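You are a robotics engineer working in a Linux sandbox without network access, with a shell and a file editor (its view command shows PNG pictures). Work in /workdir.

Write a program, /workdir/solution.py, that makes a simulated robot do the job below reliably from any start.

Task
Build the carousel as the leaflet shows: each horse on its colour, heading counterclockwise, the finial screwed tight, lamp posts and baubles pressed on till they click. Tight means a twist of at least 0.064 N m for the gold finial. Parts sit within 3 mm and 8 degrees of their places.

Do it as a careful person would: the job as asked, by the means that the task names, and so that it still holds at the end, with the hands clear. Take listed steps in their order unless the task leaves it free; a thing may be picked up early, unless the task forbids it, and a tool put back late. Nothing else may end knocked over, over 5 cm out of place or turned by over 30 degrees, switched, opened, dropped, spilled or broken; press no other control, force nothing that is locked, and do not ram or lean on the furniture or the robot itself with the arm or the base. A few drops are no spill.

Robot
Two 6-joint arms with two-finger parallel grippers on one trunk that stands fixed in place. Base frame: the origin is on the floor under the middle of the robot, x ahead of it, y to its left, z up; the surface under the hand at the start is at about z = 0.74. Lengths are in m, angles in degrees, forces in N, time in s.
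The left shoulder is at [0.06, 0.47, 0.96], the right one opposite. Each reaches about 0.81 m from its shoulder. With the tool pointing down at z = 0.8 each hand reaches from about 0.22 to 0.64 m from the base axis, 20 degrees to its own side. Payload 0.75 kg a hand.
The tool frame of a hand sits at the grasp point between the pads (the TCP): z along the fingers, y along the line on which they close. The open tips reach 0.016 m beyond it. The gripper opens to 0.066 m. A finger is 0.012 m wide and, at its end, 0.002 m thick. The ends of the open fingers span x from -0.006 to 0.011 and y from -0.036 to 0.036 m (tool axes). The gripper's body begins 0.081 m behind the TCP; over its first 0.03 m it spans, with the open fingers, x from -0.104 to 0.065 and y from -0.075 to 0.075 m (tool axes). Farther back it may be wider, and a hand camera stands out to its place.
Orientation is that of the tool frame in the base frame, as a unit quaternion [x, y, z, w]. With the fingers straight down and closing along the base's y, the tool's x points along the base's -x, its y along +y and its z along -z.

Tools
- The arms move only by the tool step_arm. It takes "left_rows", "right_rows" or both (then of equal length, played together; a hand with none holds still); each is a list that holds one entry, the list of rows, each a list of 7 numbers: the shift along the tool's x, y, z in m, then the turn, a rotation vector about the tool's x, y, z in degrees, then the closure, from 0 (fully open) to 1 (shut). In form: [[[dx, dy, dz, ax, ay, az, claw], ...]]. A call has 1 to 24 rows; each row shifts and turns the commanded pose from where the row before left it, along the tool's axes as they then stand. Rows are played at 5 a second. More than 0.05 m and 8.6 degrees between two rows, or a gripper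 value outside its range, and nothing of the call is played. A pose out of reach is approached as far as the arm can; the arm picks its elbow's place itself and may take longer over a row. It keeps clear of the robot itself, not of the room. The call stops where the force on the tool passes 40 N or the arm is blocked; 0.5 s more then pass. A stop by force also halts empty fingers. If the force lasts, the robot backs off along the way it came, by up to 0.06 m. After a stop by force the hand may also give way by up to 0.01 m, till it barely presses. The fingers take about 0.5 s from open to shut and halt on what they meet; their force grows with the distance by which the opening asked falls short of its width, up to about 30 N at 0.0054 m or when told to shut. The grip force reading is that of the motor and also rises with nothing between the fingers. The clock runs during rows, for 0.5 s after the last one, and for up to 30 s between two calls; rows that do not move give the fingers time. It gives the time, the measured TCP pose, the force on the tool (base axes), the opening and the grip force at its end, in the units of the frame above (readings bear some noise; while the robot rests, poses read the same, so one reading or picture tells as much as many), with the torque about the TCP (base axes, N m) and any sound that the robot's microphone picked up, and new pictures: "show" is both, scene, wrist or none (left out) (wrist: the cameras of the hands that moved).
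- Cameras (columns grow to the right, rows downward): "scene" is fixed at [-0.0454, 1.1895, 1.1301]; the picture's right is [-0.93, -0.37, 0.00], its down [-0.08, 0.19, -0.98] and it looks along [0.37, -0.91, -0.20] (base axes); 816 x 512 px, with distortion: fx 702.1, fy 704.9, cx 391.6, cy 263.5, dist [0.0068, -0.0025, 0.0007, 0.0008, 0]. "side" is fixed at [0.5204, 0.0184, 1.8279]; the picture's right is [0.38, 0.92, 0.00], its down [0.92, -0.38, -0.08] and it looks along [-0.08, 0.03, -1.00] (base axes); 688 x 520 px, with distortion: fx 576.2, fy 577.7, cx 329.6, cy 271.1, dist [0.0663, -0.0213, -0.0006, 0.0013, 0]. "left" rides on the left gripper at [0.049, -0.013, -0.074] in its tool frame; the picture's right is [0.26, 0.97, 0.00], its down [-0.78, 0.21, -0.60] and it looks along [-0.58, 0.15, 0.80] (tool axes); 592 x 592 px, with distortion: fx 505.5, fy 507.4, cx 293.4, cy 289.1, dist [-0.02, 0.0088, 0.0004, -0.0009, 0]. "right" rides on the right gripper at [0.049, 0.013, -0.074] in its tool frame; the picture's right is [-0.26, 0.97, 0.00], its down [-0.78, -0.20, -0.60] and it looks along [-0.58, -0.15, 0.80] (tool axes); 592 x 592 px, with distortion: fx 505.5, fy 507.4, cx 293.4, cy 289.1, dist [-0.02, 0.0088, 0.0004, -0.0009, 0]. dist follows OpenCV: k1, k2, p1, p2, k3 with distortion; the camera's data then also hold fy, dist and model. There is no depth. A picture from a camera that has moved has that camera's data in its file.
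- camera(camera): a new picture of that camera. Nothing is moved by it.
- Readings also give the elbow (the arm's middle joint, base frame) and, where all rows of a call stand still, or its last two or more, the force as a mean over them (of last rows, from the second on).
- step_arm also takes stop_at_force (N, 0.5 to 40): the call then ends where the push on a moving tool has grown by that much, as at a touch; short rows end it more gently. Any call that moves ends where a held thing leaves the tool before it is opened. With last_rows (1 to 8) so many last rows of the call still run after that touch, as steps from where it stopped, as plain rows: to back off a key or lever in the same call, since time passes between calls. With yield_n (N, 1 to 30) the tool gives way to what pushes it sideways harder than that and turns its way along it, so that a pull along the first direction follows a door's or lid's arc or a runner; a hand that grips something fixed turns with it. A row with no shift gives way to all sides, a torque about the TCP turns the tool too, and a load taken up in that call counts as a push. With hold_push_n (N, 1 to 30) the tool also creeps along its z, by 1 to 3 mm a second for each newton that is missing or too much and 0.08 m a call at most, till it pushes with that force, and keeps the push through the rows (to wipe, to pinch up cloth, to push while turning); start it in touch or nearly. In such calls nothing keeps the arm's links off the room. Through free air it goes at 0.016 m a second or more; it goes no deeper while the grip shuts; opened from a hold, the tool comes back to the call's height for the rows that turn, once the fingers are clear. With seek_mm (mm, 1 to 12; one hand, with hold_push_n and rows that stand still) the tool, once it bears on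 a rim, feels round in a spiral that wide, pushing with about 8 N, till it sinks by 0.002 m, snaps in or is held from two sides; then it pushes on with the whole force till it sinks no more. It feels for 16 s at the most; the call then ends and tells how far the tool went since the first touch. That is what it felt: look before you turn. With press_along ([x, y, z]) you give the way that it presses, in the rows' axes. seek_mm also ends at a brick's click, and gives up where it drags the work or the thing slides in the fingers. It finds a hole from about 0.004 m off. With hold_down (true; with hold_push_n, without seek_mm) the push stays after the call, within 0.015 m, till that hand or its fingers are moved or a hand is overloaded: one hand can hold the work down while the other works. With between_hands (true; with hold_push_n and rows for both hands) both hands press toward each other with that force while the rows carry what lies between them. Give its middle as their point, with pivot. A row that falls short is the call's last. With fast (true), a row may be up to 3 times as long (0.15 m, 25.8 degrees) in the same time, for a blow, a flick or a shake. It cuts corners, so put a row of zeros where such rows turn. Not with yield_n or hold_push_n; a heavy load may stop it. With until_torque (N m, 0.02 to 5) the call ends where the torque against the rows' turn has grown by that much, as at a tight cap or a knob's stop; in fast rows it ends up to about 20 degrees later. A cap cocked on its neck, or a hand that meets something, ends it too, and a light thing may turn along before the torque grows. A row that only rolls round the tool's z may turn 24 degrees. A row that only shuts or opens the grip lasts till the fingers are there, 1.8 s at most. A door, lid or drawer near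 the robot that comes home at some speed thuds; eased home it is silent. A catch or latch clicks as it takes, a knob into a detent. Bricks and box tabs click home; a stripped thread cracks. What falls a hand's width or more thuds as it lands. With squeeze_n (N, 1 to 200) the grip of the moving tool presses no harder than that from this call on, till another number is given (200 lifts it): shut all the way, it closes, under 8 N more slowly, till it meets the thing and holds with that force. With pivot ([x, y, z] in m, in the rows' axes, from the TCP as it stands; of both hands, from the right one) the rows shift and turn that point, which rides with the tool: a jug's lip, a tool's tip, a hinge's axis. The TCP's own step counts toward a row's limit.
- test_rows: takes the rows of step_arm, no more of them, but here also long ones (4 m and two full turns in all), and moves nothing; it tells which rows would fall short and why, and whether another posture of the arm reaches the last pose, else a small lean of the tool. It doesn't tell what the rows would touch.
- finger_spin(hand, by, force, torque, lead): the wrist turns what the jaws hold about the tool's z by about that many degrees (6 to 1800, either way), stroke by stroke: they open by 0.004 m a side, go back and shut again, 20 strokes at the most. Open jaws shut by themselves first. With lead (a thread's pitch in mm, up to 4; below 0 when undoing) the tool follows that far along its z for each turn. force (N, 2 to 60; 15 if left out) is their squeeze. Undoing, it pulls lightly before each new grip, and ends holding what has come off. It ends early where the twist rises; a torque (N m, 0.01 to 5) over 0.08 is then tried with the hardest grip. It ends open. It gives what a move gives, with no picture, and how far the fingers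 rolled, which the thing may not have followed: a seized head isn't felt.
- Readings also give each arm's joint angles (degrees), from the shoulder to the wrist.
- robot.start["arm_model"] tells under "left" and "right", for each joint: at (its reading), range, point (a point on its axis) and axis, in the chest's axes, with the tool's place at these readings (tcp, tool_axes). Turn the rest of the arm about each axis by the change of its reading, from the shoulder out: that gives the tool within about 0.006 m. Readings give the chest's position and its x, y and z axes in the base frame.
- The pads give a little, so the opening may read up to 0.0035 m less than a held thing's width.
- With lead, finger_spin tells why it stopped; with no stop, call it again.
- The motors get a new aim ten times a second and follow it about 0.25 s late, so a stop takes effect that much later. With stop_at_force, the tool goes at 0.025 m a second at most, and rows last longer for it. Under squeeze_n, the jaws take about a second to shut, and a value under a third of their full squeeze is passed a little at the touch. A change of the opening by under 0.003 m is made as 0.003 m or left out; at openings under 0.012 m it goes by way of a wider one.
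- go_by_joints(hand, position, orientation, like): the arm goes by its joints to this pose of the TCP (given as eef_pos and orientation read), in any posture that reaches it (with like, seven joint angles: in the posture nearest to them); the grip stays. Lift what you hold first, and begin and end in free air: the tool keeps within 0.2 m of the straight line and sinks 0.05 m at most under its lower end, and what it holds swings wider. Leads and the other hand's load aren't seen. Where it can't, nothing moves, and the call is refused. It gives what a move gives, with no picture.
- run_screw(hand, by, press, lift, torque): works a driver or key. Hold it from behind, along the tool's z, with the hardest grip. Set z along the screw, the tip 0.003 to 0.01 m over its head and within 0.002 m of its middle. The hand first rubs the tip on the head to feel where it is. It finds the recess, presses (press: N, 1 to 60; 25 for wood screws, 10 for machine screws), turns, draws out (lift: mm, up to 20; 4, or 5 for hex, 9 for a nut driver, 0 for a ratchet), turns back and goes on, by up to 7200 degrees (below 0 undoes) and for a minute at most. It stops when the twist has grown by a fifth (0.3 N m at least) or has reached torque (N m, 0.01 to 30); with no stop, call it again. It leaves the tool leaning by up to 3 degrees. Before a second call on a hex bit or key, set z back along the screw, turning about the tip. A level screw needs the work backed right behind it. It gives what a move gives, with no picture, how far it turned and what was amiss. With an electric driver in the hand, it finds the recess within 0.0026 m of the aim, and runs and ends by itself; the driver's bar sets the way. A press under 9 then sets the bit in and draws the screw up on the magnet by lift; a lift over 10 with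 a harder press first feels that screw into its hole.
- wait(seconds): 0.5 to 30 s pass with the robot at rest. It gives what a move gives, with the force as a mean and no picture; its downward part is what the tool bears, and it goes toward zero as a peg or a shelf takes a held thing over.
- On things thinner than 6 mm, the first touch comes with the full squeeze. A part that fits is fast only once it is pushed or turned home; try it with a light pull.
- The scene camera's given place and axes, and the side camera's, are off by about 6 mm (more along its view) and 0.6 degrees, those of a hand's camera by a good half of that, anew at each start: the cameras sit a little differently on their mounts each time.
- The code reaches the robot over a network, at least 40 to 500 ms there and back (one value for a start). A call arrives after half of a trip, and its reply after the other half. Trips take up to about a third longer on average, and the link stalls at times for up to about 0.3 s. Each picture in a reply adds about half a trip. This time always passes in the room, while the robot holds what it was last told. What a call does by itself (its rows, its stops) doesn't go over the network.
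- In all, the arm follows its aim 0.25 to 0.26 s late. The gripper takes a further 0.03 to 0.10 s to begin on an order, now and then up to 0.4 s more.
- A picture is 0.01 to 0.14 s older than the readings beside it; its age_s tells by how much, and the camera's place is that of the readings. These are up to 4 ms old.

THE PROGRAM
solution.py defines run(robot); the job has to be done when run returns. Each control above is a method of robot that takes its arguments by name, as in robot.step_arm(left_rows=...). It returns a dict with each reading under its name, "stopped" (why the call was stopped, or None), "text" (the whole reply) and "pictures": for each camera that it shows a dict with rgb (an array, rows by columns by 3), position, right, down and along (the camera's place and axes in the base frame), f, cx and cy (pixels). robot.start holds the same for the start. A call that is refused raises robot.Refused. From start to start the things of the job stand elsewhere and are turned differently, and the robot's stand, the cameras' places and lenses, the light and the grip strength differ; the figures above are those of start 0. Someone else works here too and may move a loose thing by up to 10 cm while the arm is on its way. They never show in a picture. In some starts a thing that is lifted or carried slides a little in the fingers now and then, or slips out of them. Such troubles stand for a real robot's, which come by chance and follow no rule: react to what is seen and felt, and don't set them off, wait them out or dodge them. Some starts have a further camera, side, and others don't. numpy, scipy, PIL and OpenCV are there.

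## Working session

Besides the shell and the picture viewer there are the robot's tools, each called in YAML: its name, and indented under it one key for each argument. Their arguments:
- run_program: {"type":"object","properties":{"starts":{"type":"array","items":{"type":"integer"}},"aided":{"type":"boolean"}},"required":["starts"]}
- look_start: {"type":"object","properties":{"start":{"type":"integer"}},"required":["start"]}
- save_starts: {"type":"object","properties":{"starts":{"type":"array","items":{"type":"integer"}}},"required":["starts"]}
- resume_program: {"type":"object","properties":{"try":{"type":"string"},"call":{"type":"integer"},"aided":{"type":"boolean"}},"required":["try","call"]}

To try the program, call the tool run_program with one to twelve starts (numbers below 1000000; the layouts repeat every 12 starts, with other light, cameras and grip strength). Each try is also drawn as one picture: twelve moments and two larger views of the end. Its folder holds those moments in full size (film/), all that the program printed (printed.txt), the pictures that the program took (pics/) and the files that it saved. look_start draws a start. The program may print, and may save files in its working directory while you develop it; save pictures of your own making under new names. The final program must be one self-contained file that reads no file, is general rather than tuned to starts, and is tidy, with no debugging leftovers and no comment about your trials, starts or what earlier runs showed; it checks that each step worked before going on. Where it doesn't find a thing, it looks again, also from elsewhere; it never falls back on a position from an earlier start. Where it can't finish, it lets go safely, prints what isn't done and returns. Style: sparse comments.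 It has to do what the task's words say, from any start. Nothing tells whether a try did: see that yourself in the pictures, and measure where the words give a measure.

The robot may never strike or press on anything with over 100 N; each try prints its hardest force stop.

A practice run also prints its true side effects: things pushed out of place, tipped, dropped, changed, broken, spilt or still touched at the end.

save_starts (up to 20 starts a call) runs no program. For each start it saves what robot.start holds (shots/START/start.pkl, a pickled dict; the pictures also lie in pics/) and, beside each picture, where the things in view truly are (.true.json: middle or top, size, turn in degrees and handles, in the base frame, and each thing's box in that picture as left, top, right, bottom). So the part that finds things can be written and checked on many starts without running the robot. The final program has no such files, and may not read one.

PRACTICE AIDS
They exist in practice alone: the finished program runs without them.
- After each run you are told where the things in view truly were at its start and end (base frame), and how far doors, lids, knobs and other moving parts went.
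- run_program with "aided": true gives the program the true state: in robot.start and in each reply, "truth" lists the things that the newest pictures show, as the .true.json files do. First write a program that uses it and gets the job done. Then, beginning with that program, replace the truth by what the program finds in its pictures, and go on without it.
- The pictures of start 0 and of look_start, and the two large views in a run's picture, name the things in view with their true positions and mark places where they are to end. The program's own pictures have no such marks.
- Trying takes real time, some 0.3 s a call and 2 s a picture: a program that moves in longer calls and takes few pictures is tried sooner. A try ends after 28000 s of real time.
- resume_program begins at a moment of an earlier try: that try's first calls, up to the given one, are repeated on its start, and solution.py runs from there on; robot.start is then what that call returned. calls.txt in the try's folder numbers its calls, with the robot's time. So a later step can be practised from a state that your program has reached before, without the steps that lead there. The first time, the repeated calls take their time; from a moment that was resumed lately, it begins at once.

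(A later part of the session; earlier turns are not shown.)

```bash
cd /workdir; cp -r src src_bak12; cat src/10_core.py src/20_shapes.py
```

```text
"""Builds the toy carousel with both arms.

All poses are 4x4 matrices in the deck frame: origin in the middle of the carousel's deck, z up,
x toward the wind-up key. A part's own frame has its origin under its foot and z along its axis.
"""
import itertools
import re
from contextlib import suppress

import cv2
import numpy as np
from scipy.sparse.csgraph import dijkstra
from scipy.spatial import ConvexHull, cKDTree
from scipy.spatial.transform import Rotation

DEG = np.pi / 180
MM = 1e-3
X, Y, Z = 0, 1, 2
DOWN = np.array([0, 0, -1.0])
LOOSE, HELD, MISSING, FITTED = range(4)
RANDOM = np.random.default_rng(1)
norm = np.linalg.norm
inv = np.linalg.inv


class Trouble(Exception):
    """A step did not work out; it may be tried again."""


class NoWay(Trouble):
    """An arm cannot get to a posture."""


# ---------------------------------------------------------------- geometry

def turn(axis, angle):
    angle = np.asarray(angle, float)
    m = np.tile(np.eye(4), angle.shape + (1, 1))
    i, j = (axis + 1) % 3, (axis + 2) % 3
    m[..., i, i] = m[..., j, j] = np.cos(angle)
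    m[..., j, i] = np.sin(angle)
    m[..., i, j] = -np.sin(angle)
    return m


def shift(x=0.0, y=0.0, z=0.0):
    p = np.stack(np.broadcast_arrays(x, y, z), -1)
    m = np.tile(np.eye(4), p.shape[:-1] + (1, 1))
    m[..., :3, 3] = p
    return m


def raised(pose, height):
    return shift(z=height) @ pose


def upright(pose):
    return shift(*pose[:3, 3]) @ turn(Z, np.arctan2(pose[1, 0], pose[0, 0]))


def frame(rotation, position):
    m = shift(*position)
    m[:3, :3] = rotation
    return m


def twist(v):
    """The pose of a shift v[:3] and a rotation vector v[3:]."""
    return frame(Rotation.from_rotvec(v[3:]).as_matrix(), v[:3])


def untwist(m):
    return np.r_[m[:3, 3], Rotation.from_matrix(m[:3, :3]).as_rotvec()]


def nudged(m, v):
    """The pose m shifted by v[:3] and turned about its own origin by v[3:], both in outer axes."""
    return frame(Rotation.from_rotvec(v[3:]).as_matrix() @ m[:3, :3], m[:3, 3] + v[:3])


def gap(a, b):
    """The nudge that takes pose a to pose b."""
    rotation = Rotation.from_matrix(b[..., :3, :3] @ np.swapaxes(a[..., :3, :3], -1, -2))
    return np.concatenate([b[..., :3, 3] - a[..., :3, 3], rotation.as_rotvec()], -1)


def apply(m, points):
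    return np.asarray(points) @ np.swapaxes(m[..., :3, :3], -1, -2) + m[..., None, :3, 3]


def unit(v):
    return v / (norm(v, axis=-1, keepdims=True) + 1e-12)


def wrap(angle, period=2 * np.pi):
    return (angle + period / 2) % period - period / 2


def between(a, b):
    """The shortest rotation vector that takes direction a to direction b."""
    axis = np.cross(a, b)
    return unit(axis) * np.arctan2(norm(axis), np.dot(a, b))


def bell(offsets, spread):
    return np.exp(-0.5 * (offsets ** 2).sum(-1) / spread ** 2)


def combos(*ranges):
    return np.array(list(itertools.product(*ranges)), float).T


# ---------------------------------------------------------------- shapes (given in mm)

WOOD, GREY, GOLD, WHITE, PURPLE, TEAL, PINK, BLACK, PALE, OTHER, HOLE = range(11)
TABLE_Z, TRAY_Z = -50 * MM, -38 * MM
TRAY_LOW, TRAY_HIGH = np.array([-105, -329]) * MM, np.array([125, 329]) * MM
DECK_RADIUS, KEY_SPOT = 79 * MM, np.array([90, 0, -22.5]) * MM
TRAY_SOCKETS, SOCKET_DEPTH = combos((5, -60), (-140, -225, -295)).T * MM, 7 * MM
TRAY_PEGS = [(80, y) for y in (-130, -180, -230, -280)] + [(102, y) for y in (139, 191, 243, 295)] + [(-15, 295)]
PATCHES = (PURPLE, WHITE, PINK, TEAL)


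def placed(m, faces):
    return [(apply(m, corners), colour) for corners, colour in faces]


def lathe(profile, sides=24):
    """Faces of a turned body. Rows are (radius, height[, colours of the band that ends there])."""
    a = np.arange(sides + 1) * 2 * np.pi / sides
    rings = [np.c_[r * np.cos(a), r * np.sin(a), np.full(sides + 1, z)] for r, z, *_ in profile]
    faces, colours = [], None
    for row, low, high in zip(profile[1:], rings, rings[1:]):
        colours = row[2:] or colours
        for k in range(sides):
            faces.append((np.array([low[k], low[k + 1], high[k + 1], high[k]]), colours[k * len(colours) // sides]))
    return faces


def decal(outline, z, colour):
    return [(np.c_[outline, np.full(len(outline), z)], colour)]


def hull(low, high, colour):
    """Faces of the body between two counterclockwise convex outlines."""
    low, high = np.array(low, float), np.array(high, float)
    walls = [np.array([low[k - 1], low[k], high[k], high[k - 1]]) for k in range(len(low))]
    return [(corners, colour) for corners in walls + [low[::-1], high]]


def prism(outline, z0, z1, colour):
    return hull(decal(outline, z0, colour)[0][0], decal(outline, z1, colour)[0][0], colour)


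def oblong(x0, x1, y0, y1):
    return [(x0, y0), (x1, y0), (x1, y1), (x0, y1)]


def square(half):
    return oblong(-half, half, -half, half)


def disc(radius, sides=16):
    a = np.arange(sides) * 2 * np.pi / sides
    return radius * np.c_[np.cos(a), np.sin(a)]


def slab(outline, y0, y1, colour):
    """A side outline (x, z) drawn out along y."""
    return placed(turn(X, np.pi / 2), prism(outline, -y1, -y0, colour))


class Shape:
    """A triangle mesh with its edges and an even sprinkle of surface points."""

    def __init__(self, faces, spacing=3.0):
        fans = [((c[0], c[k], c[k + 1]), colour) for c, colour in faces for k in range(1, len(c) - 1)]
        corners = np.array([f[0] for f in fans]) * MM
        across = np.cross(corners[:, 1] - corners[:, 0], corners[:, 2] - corners[:, 0])
        real = norm(across, axis=1) > 1e-10
        self.corners, self.normals = corners[real], unit(across[real])
        self.colours = np.array([f[1] for f in fans])[real]
        users = {}
        for index, triangle in enumerate(np.round(self.corners, 6)):
            for k in range(3):
                users.setdefault(tuple(sorted((tuple(triangle[k - 1]), tuple(triangle[k])))), []).append(index)
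        self.edges = np.array(list(users))
        self.sides = np.array([(u[0], u[-1]) for u in users.values()])
        a, b = self.sides.T
        self.creased = (self.normals[a] * self.normals[b]).sum(1) < 0.6
        self.marked = (a == b) | (self.colours[a] != self.colours[b])
        area = norm(across[real], axis=1) / 2
        rng = np.random.default_rng(0)
        count = int(6 * area.sum() / (spacing * MM) ** 2) + 300
        owner = rng.choice(len(area), count, p=area / area.sum())
        points = (rng.dirichlet(np.ones(3), count)[:, :, None] * self.corners[owner]).sum(1)
        keep = np.unique(np.floor(points / (spacing * MM)), axis=0, return_index=True)[1]
        keep = rng.permutation(keep)
        self.points, self.owner = points[keep], owner[keep]
        self.vertices = np.unique(np.round(self.corners.reshape(-1, 3), 6), axis=0)
        self.tips = self.vertices[ConvexHull(self.vertices).vertices]
        self.middle = (self.vertices.min(0) + self.vertices.max(0)) / 2
        self.radius = norm(self.vertices - self.middle, axis=1).max()


def post_shape():
    return Shape(lathe([(0, 0), (2.2, 0, HOLE), (6.8, 0, GOLD), (6.8, 8), (2.3, 12), (2.3, 27), (6.5, 29, WHITE),
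                        (6.5, 40), (6.8, 40.05, GOLD), (6.8, 41.5), (1, 45.7), (0, 46)]), 2)


def bauble_shape():
    return Shape(lathe([(0, 0), (2.2, 0, HOLE), (7, 0, PURPLE), (7, 9), (7.8, 11.3), (8.15, 14), (7.1, 18),
                        (4.7, 20.9), (0, 22.6)]), 2)


def finial_shape():
    return Shape(lathe([(0, 0), (2.7, 0, HOLE), (11.9, 0, GOLD), (11.9, 12), (4, 16), (7.8, 20), (7.8, 24), (3.9, 29),
                        (0.7, 35), (0, 35)]), 2)


def barrel_faces(colour):
    return lathe([(0, 10), (16.1, 10, colour), (17.05, 11), (17.05, 11.9), (17.2, 11.95, GOLD), (17.2, 15.05),
                  (17.05, 15.1, colour), (17.05, 44.9), (17.2, 44.95, GOLD), (17.2, 48.1), (17.05, 48.15, colour),
                  (17.05, 49.1), (16.1, 50.1), (0, 50.1)], 32)


def key_faces(colour):
    """The square tenon of a column, and the lower one's socket."""
    tenon = hull(np.c_[square(6.5), [0] * 4], np.c_[square(8), [1.5] * 4], PALE)[:5] + prism(square(8), 1.5, 10, PALE)[:4]
    return tenon + (decal(square(8.4), 50.15, HOLE) if colour == TEAL else [])


def column_shape(colour):
    rod = lathe([(2.9, 50), (2.9, 103, GOLD), (2, 104), (0, 104)], 12) if colour == WHITE else []
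    return Shape(barrel_faces(colour) + key_faces(colour) + rod, 2.5)


def horse_shape(colour):
    faces = prism(oblong(-8, 8, -4.9, 4.9), 0, 10.3, GOLD)
    faces += lathe([(1.95, 10.3), (1.95, 44, GOLD)], 10) + lathe([(1.95, 58), (1.95, 88, GOLD), (0, 88)], 10)
    faces += slab([(-15.3, 43.3), (12.4, 43.2), (13.3, 50), (5, 57.4), (-12.5, 57.2), (-17, 54)], -6, 6, colour)
    faces += slab([(4, 56), (13.3, 50), (17.6, 63), (16.7, 70.6), (14, 72), (9.6, 65.6)], -6, 6, colour)
    faces += slab([(16.6, 63), (23, 59.5), (25.4, 62), (18.7, 70.3), (15, 70)], -6, 6, colour)
    faces += slab(oblong(-6.5, 3.6, 50, 58), -6.5, 6.5, GOLD)
    faces += slab([(3.6, 58), (7, 58), (12, 71), (9.9, 71), (5.4, 65)], -2, 2, GOLD)
    faces += slab([(-24.9, 44.7), (-17.7, 52.4), (-16, 55.7), (-21, 56.3), (-24.8, 51.8)], -2, 2, GOLD)
    for y0, y1 in ((-6, -2.2), (2.2, 6)):
        faces += slab([(-19.8, 31), (-13.2, 37.3), (-9.4, 45), (-14.5, 46), (-22.4, 31.6)], y0, y1, colour)
        faces += slab([(8.2, 44), (15.3, 37.8), (19.7, 37.6), (12.7, 47)], y0, y1, colour)
        faces += slab([(12.4, 30.8), (14.8, 30), (19.7, 37.6), (15.3, 37.8)], y0, y1, colour)
    return Shape(faces, 2.5)


def canopy_shape():
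    stripes = (PINK, WHITE) * 8
    faces = lathe([(0, 0), (72.5, 0, OTHER), (72.5, 6, *stripes), (75.1, 7.3, GOLD), (75, 8.9), (72.9, 9.4),
                   (15, 30, *stripes), (15, 46, WHITE), (3.35, 46), (0, 46, HOLE)], 48)
    for k in range(4):
        faces += placed(turn(Z, k * 90 * DEG) @ shift(54), lathe(
            [(7.9, 13), (7.9, 21.7, WHITE), (1.9, 21.7), (1.9, 26.5, GOLD), (0, 26.5)], 12))
    return Shape(faces, 3.5)


def deck_shape():
    faces = lathe([(79, -38), (77.5, -8, OTHER), (79, -8), (79, -5.8), (77.8, -5.8), (77.8, 0), (0, 0, WOOD)], 64)
    faces += decal(square(8.4), 0.05, HOLE)
    faces += prism(oblong(85, 94, -10, 10), -21.5, -18, OTHER) + prism(oblong(78, 85, -2, 2), -21.5, -18, OTHER)
    for k, colour in enumerate(PATCHES):
        faces += placed(turn(Z, k * 90 * DEG), decal([(60, -16), (60, 16), (48, 27), (36, 16), (36, -16)], 0.03, colour)
                        + decal(oblong(42.65, 53.35, -8.35, 8.35), 0.06, HOLE)
                        + placed(shift(47, 47), lathe([(1.9, 0), (1.9, 5.3, GOLD), (0, 5.3)], 12)))
    return Shape(faces, 4)


def tray_shape():
    (x0, y0), (x1, y1) = TRAY_LOW / MM, TRAY_HIGH / MM
    faces = decal(oblong(x0, x1, y0, y1), -38, GREY) + prism(oblong(x0, x1, y0, y1), -50, -38, OTHER)[:4]
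    for x in (5, -60):
        faces += decal(oblong(x - 8.4, x + 8.4, -303.4, -286.6), -37.95, HOLE)
        for y in (-140, -225):
            faces += decal(oblong(x - 5.35, x + 5.35, y - 8.35, y + 8.35), -37.95, HOLE)
    for x, y in TRAY_PEGS:
        faces += placed(shift(x, y, -38), lathe([(1.8, 0), (1.8, 4, OTHER), (0, 4)], 8))
    return Shape(faces, 30)


def finger_shape(side):
    """A finger in tool axes, shut; side is +1 or -1 for the one on that side of y."""
    sections = [(16, -3.5, 8.5, 0, 2), (-20, -13, 15, 4, 17), (-50, -25, 27, 7.5, 26), (-72, -20, 20, 8, 27)]
    rings = [np.c_[oblong(x0, x1, *sorted((side * y0, side * y1))), np.full(4, z)] for z, x0, x1, y0, y1 in sections]
    return Shape([face for high, low in zip(rings, rings[1:]) for face in hull(low, high, BLACK)], 4)


DECK, TRAY, BARREL = deck_shape(), tray_shape(), Shape(barrel_faces(OTHER))
FINGER, FINGER_MATE = finger_shape(1), finger_shape(-1)
```

```bash
cd /workdir; cat src/62_parts.py src/64_grips.py
```

```text
# ---------------------------------------------------------------- finding the parts

class Kind:
    """A sort of part. `period` is the turn about its axis after which it is the same (0: round), `rests` are the
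    tilts at which it stands or lies, `mouth` is how deep it goes into or onto its place, `grip` is the height and
    width of the piece that the fingers take, and `pinches` are height, width, least and greatest skew of the odd
    grips that do for moving it."""

    def __init__(self, name, shape, colour, period, rests, mouth, grip, pinches=()):
        self.name, self.shape, self.colour = name, shape, colour
        self.period, self.rests, self.mouth = period * DEG, np.array(rests) * DEG, mouth * MM
        self.grip_height, self.width = np.array(grip) * MM
        self.pinches = np.reshape(pinches, (-1, 4)) * (MM, MM, DEG, DEG)


POST = Kind("lamp post", post_shape(), GOLD, 0, (0, 90, 90, 90, 70, 110), 5.3, (34, 13.4),
            [(4, 13.6, 0, 25), (32, 13.4, 0, 25), (38, 13.4, 0, 25), (23, 46, 78, 90)])
BAUBLE = Kind("bauble", bauble_shape(), PURPLE, 0, (0, 83, 83, 83, 50, 130), 4.8, (12.5, 16),
              [(14.3, 16.3, 0, 30), (14.3, 16.3, 30, 90)])
FINIAL = Kind("finial", finial_shape(), GOLD, 0, (0, 86, 86, 108), 2, (8, 24), [(6, 24, 0, 25), (22, 15.6, 0, 30)])
LOWER = Kind("lower column", column_shape(TEAL), TEAL, 90, (0, 90, 90, 180), 10, (43, 34), [(30, 34, 0, 15), (17, 34, 0, 15)])
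UPPER = Kind("upper column", column_shape(WHITE), WHITE, 90, (0, 90), 10, (43, 34), [(30, 34, 0, 15)])
CANOPY = Kind("canopy", canopy_shape(), PINK, 90, (0, 0, 8), 54, (38, 30))
HORSES = [Kind(f"{name} horse", horse_shape(colour), colour, 360, (0, 90, 0, 90, 70), 10, (81, 4))
          for name, colour in zip(("purple", "white", "pink", "teal"), PATCHES)]
COLUMNS = LOWER, UPPER
SEARCH_ORDER = [CANOPY, HORSES[0], HORSES[2], HORSES[3], LOWER, UPPER, HORSES[1], BAUBLE, FINIAL, POST]
SEARCH_AREA = np.dstack([FLOOR_PLAN, ground(FLOOR_PLAN)])[1::3, 1::3]


def facing(period, pose, goal):
    """The goal, turned about its axis by whole periods (0: by any angle) to be nearest to this attitude."""
    angle = np.arctan2(*(inv(goal) @ pose)[1::-1, 0])
    return goal @ turn(Z, period * round(angle / period) if period else angle)


def socketed(poses):
    return (norm(poses[..., None, :2, 3] - TRAY_SOCKETS, axis=-1).min(-1) < 8 * MM) & (poses[..., 2, 2] > 0.99)


def dropped(shape, poses):
    """The poses lowered or raised till the shape touches the ground or the floor of a socket."""
    points = apply(poses, shape.tips)
    return shift(z=(ground(points) - points[..., 2]).max(1) - SOCKET_DEPTH * socketed(poses)) @ poses


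def likeness(shape, poses, views, count=90):
    """For each pose, how well the pictures show the shape's colours there and not beside it; 1 at best."""
    owner = shape.owner[:count]
    points, colours = apply(poses, shape.points[:count]), shape.colours[owner]
    normals = shape.normals[owner] @ np.swapaxes(poses[:, :3, :3], 1, 2)
    agreed, seen = np.zeros((2, 2, len(poses)))
    for view in views:
        facing = (unit(view.pose[:3, 3] - points) * normals).sum(-1)
        pixels = view.project(np.array([points, points + 3 * MM * normals]))
        weight = np.clip([3 * facing, 1.6 - 4 * np.abs(facing)], 0, 1) * view.shows(pixels) * (colours < OTHER)
        agreed, seen = agreed + (view.share(pixels, colours) * weight).sum(2), seen + weight.sum(2)
    inside, beside = agreed / (seen + 0.02 * len(owner) * (1 + len(views)))
    return inside - 0.6 * beside


def best_views(point, views, count):
    """The nearest views that show this point."""
    showing = [v for v in views if v.shows(v.project(point + 0.008 * np.eye(4, 3, -1))).any()]
    return sorted(showing, key=lambda v: norm(v.pose[:3, 3] - point))[:count]


def poll(points, views, colours):
    """The share of the views that show one of these colours at each point."""
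    votes, voters = 0, 0.4
    for view in views:
        pixels = view.project(points)
        shown = view.shows(pixels) & (unit(view.pose[:3, 3] - points)[..., 2] > 0.35)
        votes, voters = votes + sum(view.share(pixels, colour) for colour in colours) * shown, voters + shown
    return np.float32(votes / voters)


def disc_mask(radius):
    return cv2.getStructuringElement(cv2.MORPH_ELLIPSE, (2 * radius + 1,) * 2)


def colour_spots(colour, views, area, count):
    """Places above these cells of the search area where the views agree on a colour; white counts only near gold."""
    points = SEARCH_AREA[area] + np.array([7, 17, 30, 46])[:, None, None] * (0, 0, MM)
    votes = np.zeros((len(points), *area.shape), np.float32)
    votes[:, area] = np.maximum(poll(points, views, [colour]) - 0.5 * poll(points, views, [WOOD, GREY]), 0)
    if colour == WHITE:
        gold = np.zeros_like(votes[0])
        gold[area] = poll(points, views, [GOLD]).max(0)
        votes *= np.minimum(cv2.dilate(gold, disc_mask(6)) / 0.4, 1)
    votes = np.array([cv2.GaussianBlur(layer, (0, 0), 0.6) for layer in votes])
    top = votes.max(0)
    peaks = (top >= cv2.dilate(top, disc_mask(3))) & (top > 0.12) & area
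    return points[votes.argmax(0)[peaks], np.flatnonzero(peaks[area])][np.argsort(-top[peaks])[:count]]


def guess_poses(kind, spot, views, count=400):
    """Resting poses of a part about this spot that look most like the pictures, and the best likeness."""
    shape = kind.shape
    spins, tilts = RANDOM.uniform(0, 2 * np.pi, (2, count)), RANDOM.choice(kind.rests, count)
    if kind in HORSES:
        spins[1] = RANDOM.choice((0, 180), count) * DEG + (tilts > 80 * DEG) * 90 * DEG
    poses = turn(Z, spins[0]) @ turn(Y, tilts) @ turn(Z, spins[1])
    anchors = RANDOM.choice(shape.points[shape.colours[shape.owner] == kind.colour], (count, 2)).mean(1)
    poses[:, :3, 3] = spot - apply(poses, anchors[:, None])[:, 0]
    poses = dropped(shape, poses)
    scores = likeness(shape, poses, views, 50)
    return poses[np.argsort(-scores)[:32]], scores.max()


def climb(shape, poses, views):
    """Slides and turns each pose on the ground toward more likeness, keeping fewer and fewer of them."""
    for size, keep in ((1, 24), (0.8, 16), (0.7, 10), (0.5, 6), (0.35, 4), (0.25, 3)):
        steps = size * RANDOM.normal(0, 1, (3, len(poses), 200 // len(poses)))
        steps[:, :, 0] = 0
        middles = apply(poses, shape.middle[None])
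        tries = shift(*steps[:2] * (2.5 * MM + shape.radius / 25)) @ shift(*middles.T).swapaxes(0, 1) @ turn(
            Z, steps[2] * 7 * MM / shape.radius) @ shift(*-middles.T).swapaxes(0, 1) @ poses[:, None]
        tries = dropped(shape, tries.reshape(-1, 4, 4))
        scores = likeness(shape, tries, views).reshape(len(poses), -1)
        best = np.argsort(-scores.max(1))[:keep]
        poses = tries.reshape(len(poses), -1, 4, 4)[best, scores[best].argmax(1)]
    return poses, scores[best].max(1)


def anchored(kind, start, spread=(5, 5, 5, 10, 10, 10), axes=None):
    """A prior for fit_shape that holds a part near the pose `start`, with this spread in mm and degrees
    along and about the frame `axes`, or about the part's middle."""
    middle = shift(*kind.shape.middle)
    axes = shift(*(start @ middle)[:3, 3]) if axes is None else axes
    spread = np.array(spread) * np.repeat([MM, DEG], 3)

    def prior(pose):
        lever = np.eye(6)
        lever[:3, 3:] = np.cross(axes[:3, 3] - (pose @ middle)[:3, 3], np.eye(3))
        root = np.kron(np.eye(2), axes[:3, :3].T) @ lever / spread[:, None]
        stiffness = root.T @ root
        if not kind.period:
            stiffness[3:, 3:] += 1e6 * np.outer(pose[:3, 2], pose[:3, 2])
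        return stiffness, gap(pose @ middle, start @ middle)
    return prior


def best_fit(fits):
    return max(fits, key=lambda fit: fit[1])


def search(kind, views, things, wanted, area, on_deck):
    """Poses of up to so many parts of a kind, in views that are covered by the things known so far."""
    found, guesses, shape = [], [], kind.shape
    for spot in colour_spots(kind.colour, views, area, 10 + 3 * wanted):
        near = best_views(spot, views, 5)
        if near:
            guesses.append((*guess_poses(kind, spot, near, 1000 if kind in HORSES else 400), near))
    guesses.sort(key=lambda guess: -guess[1])
    fits = []
    for poses, _, near in guesses[:5 + 2 * wanted]:
        poses, scores = climb(shape, poses, near)
        if scores[0] > 0.2:
            starts = [poses[0], *(p for p in poses[1:] if norm(p[:3, 2] - poses[0][:3, 2]) > 0.4)]
            fits += [refine(kind, right_way_round(kind, start, near), near, things)
                     for start in starts + look_alikes(kind, poses[0])]
    for pose, quality in sorted(fits, key=lambda fit: -fit[1]):
        good = quality > 0.55 and pose[2, 3] > TRAY_Z / 2 if on_deck else quality > 0.35
        if len(found) < wanted and good and not any(overlap(shape, pose, shape, other) for other in found):
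            found.append(pose)
    return found


def look_alikes(kind, pose):
    """Poses that are easily taken for this one."""
    if kind in (BAUBLE, FINIAL):
        bulk = np.array([0, 0, 11 * MM if kind is BAUBLE else 7 * MM])
        turns = np.r_[[np.eye(4)], turn(Z, np.arange(0, 360, 45) * DEG) @ turn(Y, kind.rests[1])]
        return list(dropped(kind.shape, shift(*apply(pose, [bulk])[0]) @ turns @ shift(*-bulk)))
    if kind is POST and abs(pose[2, 2]) < 0.85 or kind in HORSES:
        middle = apply(pose, kind.shape.middle[None])[0]
        return [shift(*middle) @ turn(Z, np.pi) @ shift(*-middle) @ pose]
    if kind is UPPER and pose[2, 2] < 0.85:
        barrel = apply(pose, [BARREL.middle])[0]
        return list(shift(*barrel) @ turn(Z, np.array([-25, 25, 155, 180, 205]) * DEG) @ shift(*-barrel) @ pose)
    return [pose @ turn(Z, 45 * DEG)] if kind is CANOPY else []


def right_way_round(kind, pose, views):
    """A part's pose, end for end if it is the lower column and the views show its pale tenon at the other end."""
    def paleness(pose):
        points, total = apply(pose, np.c_[disc(4), [10] * 16] * MM), 0
        for view in views:
            pixels = view.project(points)
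            weight = np.clip(unit(points - view.pose[:3, 3]) @ pose[:3, 2] - 0.15, 0, 0.5) * view.shows(pixels)
            total += weight @ (view.share(pixels, PALE) + view.share(pixels, WOOD) - 0.4)
        return total

    other = pose @ shift(z=60 * MM) @ turn(X, np.pi)
    return dropped(kind.shape, other[None])[0] if kind is LOWER and paleness(other) > paleness(pose) + 0.3 else pose


def refine(kind, start, views, things, prior=None, reaches=(7, 4, 3, 2)):
    """Fits a part's edges; gives the pose and how good it is, from 0 to 1."""
    near = [(shape, pose) for shape, pose in things if norm(pose[:3, 3] - start[:3, 3]) < 0.3]
    pose, met, _, _ = fit_shape(kind.shape, start, views[:4], prior or anchored(kind, start), near, reaches)
    return pose, np.sqrt(met * max(likeness(kind.shape, pose[None], views, 300)[0], 0))


def squared(kind, pose, views, others, trust):
    """A column's pose, turned about its axis till its square ends lie on edges in the pictures.

    `trust` favours the turn that it has."""
    key = Shape([(corners, index % OTHER) for index, (corners, _) in enumerate(key_faces(kind.colour))])
    turns = np.arange(-45, 45)[:, None] * DEG
    poses = pose @ turn(Z, turns[:, 0])
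    scores = np.zeros(len(poses))
    for view in views:
        shade = cv2.GaussianBlur(np.log(np.float32(view.rgb) + 20), (0, 0), 0.7)
        for index, turned in enumerate(poses):
            points, normals, _ = view.outline(key, turned, [(BARREL, pose), *others], 1.5)
            if len(points):
                a, b = (cv2.remap(shade, np.float32(view.project(points) + k * normals)[None], None, cv2.INTER_LINEAR)[0]
                        for k in (-1, 1))
                scores[index] += (np.sqrt(norm(a - b, axis=1).clip(0, 0.4)) - 0.22).sum()
    return poses[np.argmax(cv2.GaussianBlur(scores[:, None], (0, 0), 1.2)[:, 0] * (1 + trust * bell(turns, 6 * DEG)))]


def overlap(shape, pose, other, other_pose):
    """Whether two shapes stand in the same place."""
    distances = cKDTree(apply(other_pose, other.points)).query(apply(pose, shape.points[:200]))[0]
    return (distances < 2.5 * MM).mean() > 0.2

# ---------------------------------------------------------------- grips

SLANTS = np.array([0, 15, 25, 33, 40, 47, 54, 62, 75, 90, 105, 120, 135, -15, -25, -33, -40, -47, -54, -62, -75, -90,
                   -105, -120, -135]) * DEG
SLANT_COSTS = np.where(np.abs(SLANTS) > 80 * DEG, np.inf, 0.5 * SLANTS ** 2)
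SPIN_STEP = 7.5 * DEG
SPINS = turn(Z, np.arange(48) * SPIN_STEP)
FINGER_ROOM, RELEASE_ROOM, HOVER, LINE_UP = np.array([11, 5, 35, 12]) * MM
HOP_COST = 3.0


def holds(kind, lying=False):
    """For each slant of the fingers against a part's axis, the part's pose in the hand that pinches it.

    At positive slants the camera is above the fingers when the part is upright."""
    sin, cos = np.abs(np.sin(SLANTS)), np.cos(SLANTS)
    depth = kind.width / 2 if kind not in HORSES else 6 * MM if lying else 20 * MM
    beyond = np.minimum(8 * MM * sin, depth - MM - PAD_HALF * np.abs(cos))
    height = kind.grip_height - PAD_HALF * (1 - sin) * np.sign(cos)
    return shift(*PAD_END) @ turn(Y, np.pi - SLANTS) @ shift(np.sign(SLANTS) * beyond, 0, -height)


def grips(kind, poses):
    """The hand's pose for each pose of a part, slant and spin."""
    return np.reshape([pose @ SPINS @ inv(holds(kind, pose[2, 2] < 0.8))[:, None] for pose in poses],
                      (-1, len(SLANTS), len(SPINS), 4, 4))


def levelled(kind, pose):
    """A round part's pose, turned about its axis till its y axis is level."""
    return pose if kind.period else pose @ turn(Z, np.arctan2(-pose[2, 1], -pose[2, 0]))


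def effort(arm, tools, terrain, opening, rise=HOVER / 2):
    """A cost for working at each of these tool poses, which are reached from above; infinite where it cannot be."""
    shape, tools = tools.shape[:-2], tools.reshape(-1, 4, 4)
    cost = np.where(tools[:, 2, 2] < 0.1, 0, np.inf)
    q = arm.joints(tools)
    cost += arm.cost(q) + 0.3 * arm.cost(arm.joints(raised(tools, rise), q))
    good = np.isfinite(cost)
    good[good] = terrain.clears(tools[good], opening)
    good[good] = terrain.spares(arm, q[good])
    cost[good] += 1.0 * ~terrain.clears(tools[good], opening, 3 * MM)
    cost[good] += 0.6 * (terrain.headroom(tools[good], BODY_POINTS, 20 * MM) < 5 * MM)
    return np.where(good, cost, np.inf).reshape(shape)


def alike(kind, costs):
    """The least of the costs of spins that give the same grip."""
    return costs.reshape(*costs.shape[:-1], -1, round(kind.period / SPIN_STEP) or 1).min(-2)


def symmetries(kind):
    return SPINS[::round(kind.period / SPIN_STEP) or 1]


def attitudes(azimuths, leans, spins):
    """Turns of the tool in which its fingers close about level."""
    azimuth, lean, spin = combos(azimuths, leans, spins) * DEG
    poses = turn(Z, azimuth) @ turn(Y, np.pi - lean) @ turn(Z, spin)
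    return poses[np.abs(poses[:, 2, 1]) < 0.4]


def odd_grips(part, turns, depths):
    """Yields sets of grips with these turns that do for moving a part: tool poses, their opening and their costs."""
    skews = np.arcsin(np.minimum(np.abs(turns[:, :3, 1] @ part.pose[:3, 2]), 1))
    for height, width, least, greatest in part.kind.pinches:
        for most, depth in itertools.product((greatest,) if least else (8 * DEG, greatest), depths):
            chosen = (skews >= least) & (skews <= most)
            tools = shift(*apply(part.pose, [(0, 0, height)])[0]) @ turns[chosen] @ shift(-PAD_END[0], 0, -depth * MM)
            costs = 2 * np.minimum(skews[chosen], 0.6) + 3 * np.abs(tools[:, 2, 1]) + 0.5 * tools[:, 2, 2] + 0.2 * depth - 1.6
            if len(tools):
                yield tools, width + 8 * MM + 15 * MM * np.sin(most - least), costs


def any_grip(part, arm, terrain):
    """The best of the odd grips: its cost, the tool's pose and the opening."""
    best = np.inf, None, None
    turns = attitudes(range(0, 360, 10), range(0, 60, 5), range(0, 360, 10))
    for tools, opening, costs in odd_grips(part, turns, (10.5, 13)):
        costs = costs + effort(arm, tools, terrain, opening)
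        if costs.min() < best[0]:
            best = costs.min(), tools[costs.argmin()], opening
    return best


def efforts(kind, poses, arms, terrain, room, rise=HOVER / 2):
    """The effort for each arm, pose of a part, slant and spin."""
    return np.array([effort(arm, grips(kind, poses), terrain, kind.width + room, rise) for arm in arms])


def best_grip(part, arms, terrain, ahead=0.0, onward=(0.5, 0.5)):
    """The cheapest grip on a part: its cost, the arm, the tool's pose and the opening.

    `ahead` holds the costs that follow each arm, slant and spin, `onward` those that follow each arm's odd grips."""
    kind, options = part.kind, []
    pose = levelled(kind, part.pose)
    tools = grips(kind, [pose])[0]
    for room, penalty in ((FINGER_ROOM, 0), (7 * MM, 0.7)):
        costs = efforts(kind, pose[None], arms, terrain, room)[:, 0] + ahead + 6 * np.abs(tools[..., 2, 1]) + penalty
        side, slant, spin = np.unravel_index(costs.argmin(), costs.shape)
        options.append((costs.min(), arms[side], tools[slant, spin], kind.width + room))
    for arm, later in zip(arms, onward):
        if min(option[0] for option in options) > later + 1.5:
            cost, tool, opening = any_grip(part, arm, terrain)
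            options.append((cost + later, arm, tool, opening))
    return min(options, key=lambda option: option[0])


def best_pose(arm, poses, terrain, room, extra=0.0, rise=HOVER / 2):
    """Of these poses for the part in the hand and their equals, the cheapest: its cost, index and pose."""
    if not len(poses):
        return np.inf, None, None
    poses = poses[:, None] @ symmetries(arm.part.kind)
    costs = effort(arm, poses @ inv(arm.hold), terrain, arm.opening + room, rise) + np.reshape(extra, (-1, 1))
    index = np.unravel_index(costs.argmin(), costs.shape)
    return costs[index], index[0], poses[index]


def remote(points, arms):
    """Whether these points lie near the end of the arms' reach or near the nook behind the deck."""
    reach = np.min([norm(points[..., :2] - arm.base[:2, 3], axis=-1) for arm in arms], 0)
    return (reach > 0.61) | (norm(points[..., :2] - KEY_SPOT[:2], axis=-1) < 0.17)


def free_spots(radius, arms, terrain):
    """Places on free, level ground near either arm and between them."""
    heights = terrain.heights
    level = np.abs(heights - ground(FLOOR_PLAN)) + cv2.morphologyEx(heights, cv2.MORPH_GRADIENT, disc_mask(1)) < MM
    level[tuple(cells(TRAY_SOCKETS).T)] = False
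    level &= (FLOOR_PLAN[..., 0] > -0.29) & (np.abs(FLOOR_PLAN[..., 1]) < 0.55) & ~remote(FLOOR_PLAN, arms)
    spare = CELL * cv2.distanceTransform(np.uint8(level & (heights < -0.02)), cv2.DIST_L2, 3) - radius
    fair = np.where(spare > 8 * MM, np.minimum(spare, 0.045), -9) - 0.03 * norm(FLOOR_PLAN - (-0.1, 0), axis=2)
    off = np.array([np.abs(norm(FLOOR_PLAN - arm.base[:2, 3], axis=2) - 0.48) for arm in arms])
    scores = [fair - 0.3 * remoteness for remoteness in (*off, off.max(0))]
    return [FLOOR_PLAN[np.unravel_index(score.argmax(), score.shape)] for score in scores if score.max() > -1]


def resting_places(part, arms, terrain):
    """Poses in which a part can be put down: standing, and lying if it lies now."""
    kind, lying = part.kind, part.pose[2, 2] < 0.8
    attitudes = list(turn(Z, np.arange(0, kind.period or 1e-6, 30 * DEG)))
    if lying and kind is not CANOPY:
        spin = np.arctan2(part.pose[2, 1], -part.pose[2, 0])
        attitudes += list(turn(Z, np.arange(0, 360, 30) * DEG) @ turn(Y, kind.rests[1]) @ turn(Z, spin))
    spots = free_spots(kind.shape.radius if lying or kind is CANOPY else 20 * MM, arms, terrain)
    places = [shift(*spot) @ attitude @ shift(z=-kind.shape.middle[2]) for spot in spots for attitude in attitudes]
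    return dropped(kind.shape, np.reshape(places, (-1, 4, 4)))


class Route:
    """The cheapest way to get a part into a grip that serves all the goals, putting it down and taking it anew if need be."""

    def __init__(self, part, goals, arms, terrain):
        kind = part.kind
        self.places = resting_places(part, arms, terrain)
        rests = alike(kind, efforts(kind, self.places, arms, terrain, FINGER_ROOM))
        ahead = alike(kind, efforts(kind, goals, arms, terrain, RELEASE_ROOM, kind.mouth + LINE_UP)).mean(1)
        ahead = ahead + SLANT_COSTS[:, None]
        wobbly = (self.places[:, 2, 2] > 0.9) * (kind is POST) * 2.0
        for _ in range(3):
            self.worth = (rests + ahead[:, None]).min((0, 2, 3), initial=np.inf) + HOP_COST + wobbly
            ahead = np.minimum(ahead, (rests + self.worth[:, None, None]).min(1, initial=np.inf))
        tilting = np.abs(self.places[:, 2, 2] - part.pose[2, 2])
        onward = (rests.min((2, 3)) + self.worth + 10 * tilting).min(1, initial=np.inf) + 1
        self.cost, self.arm, self.tool, self.opening = best_grip(
            part, arms, terrain, np.tile(ahead, len(SPINS) // ahead.shape[2]), onward)


def longest_stroke(arm, pose, hold, terrain):
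    """The longest row of hand poses that turns the finial clockwise where it stands."""
    tools = np.tile(pose @ SPINS[::-1] @ inv(hold), (2, 1, 1))
    costs, q = effort(arm, tools, terrain, FINIAL.width + FINGER_ROOM), arm.joints(tools)
    best, first = slice(0, 0), 0
    for last in range(len(tools)):
        if costs[last] > 2.5:
            first = last + 1
        elif np.abs(q[last] - q[last - 1]).max() > 20 * DEG:
            first = last
        if best.stop - best.start < last + 1 - first <= 22:
            best = slice(first, last + 1)
    return tools[best]
```

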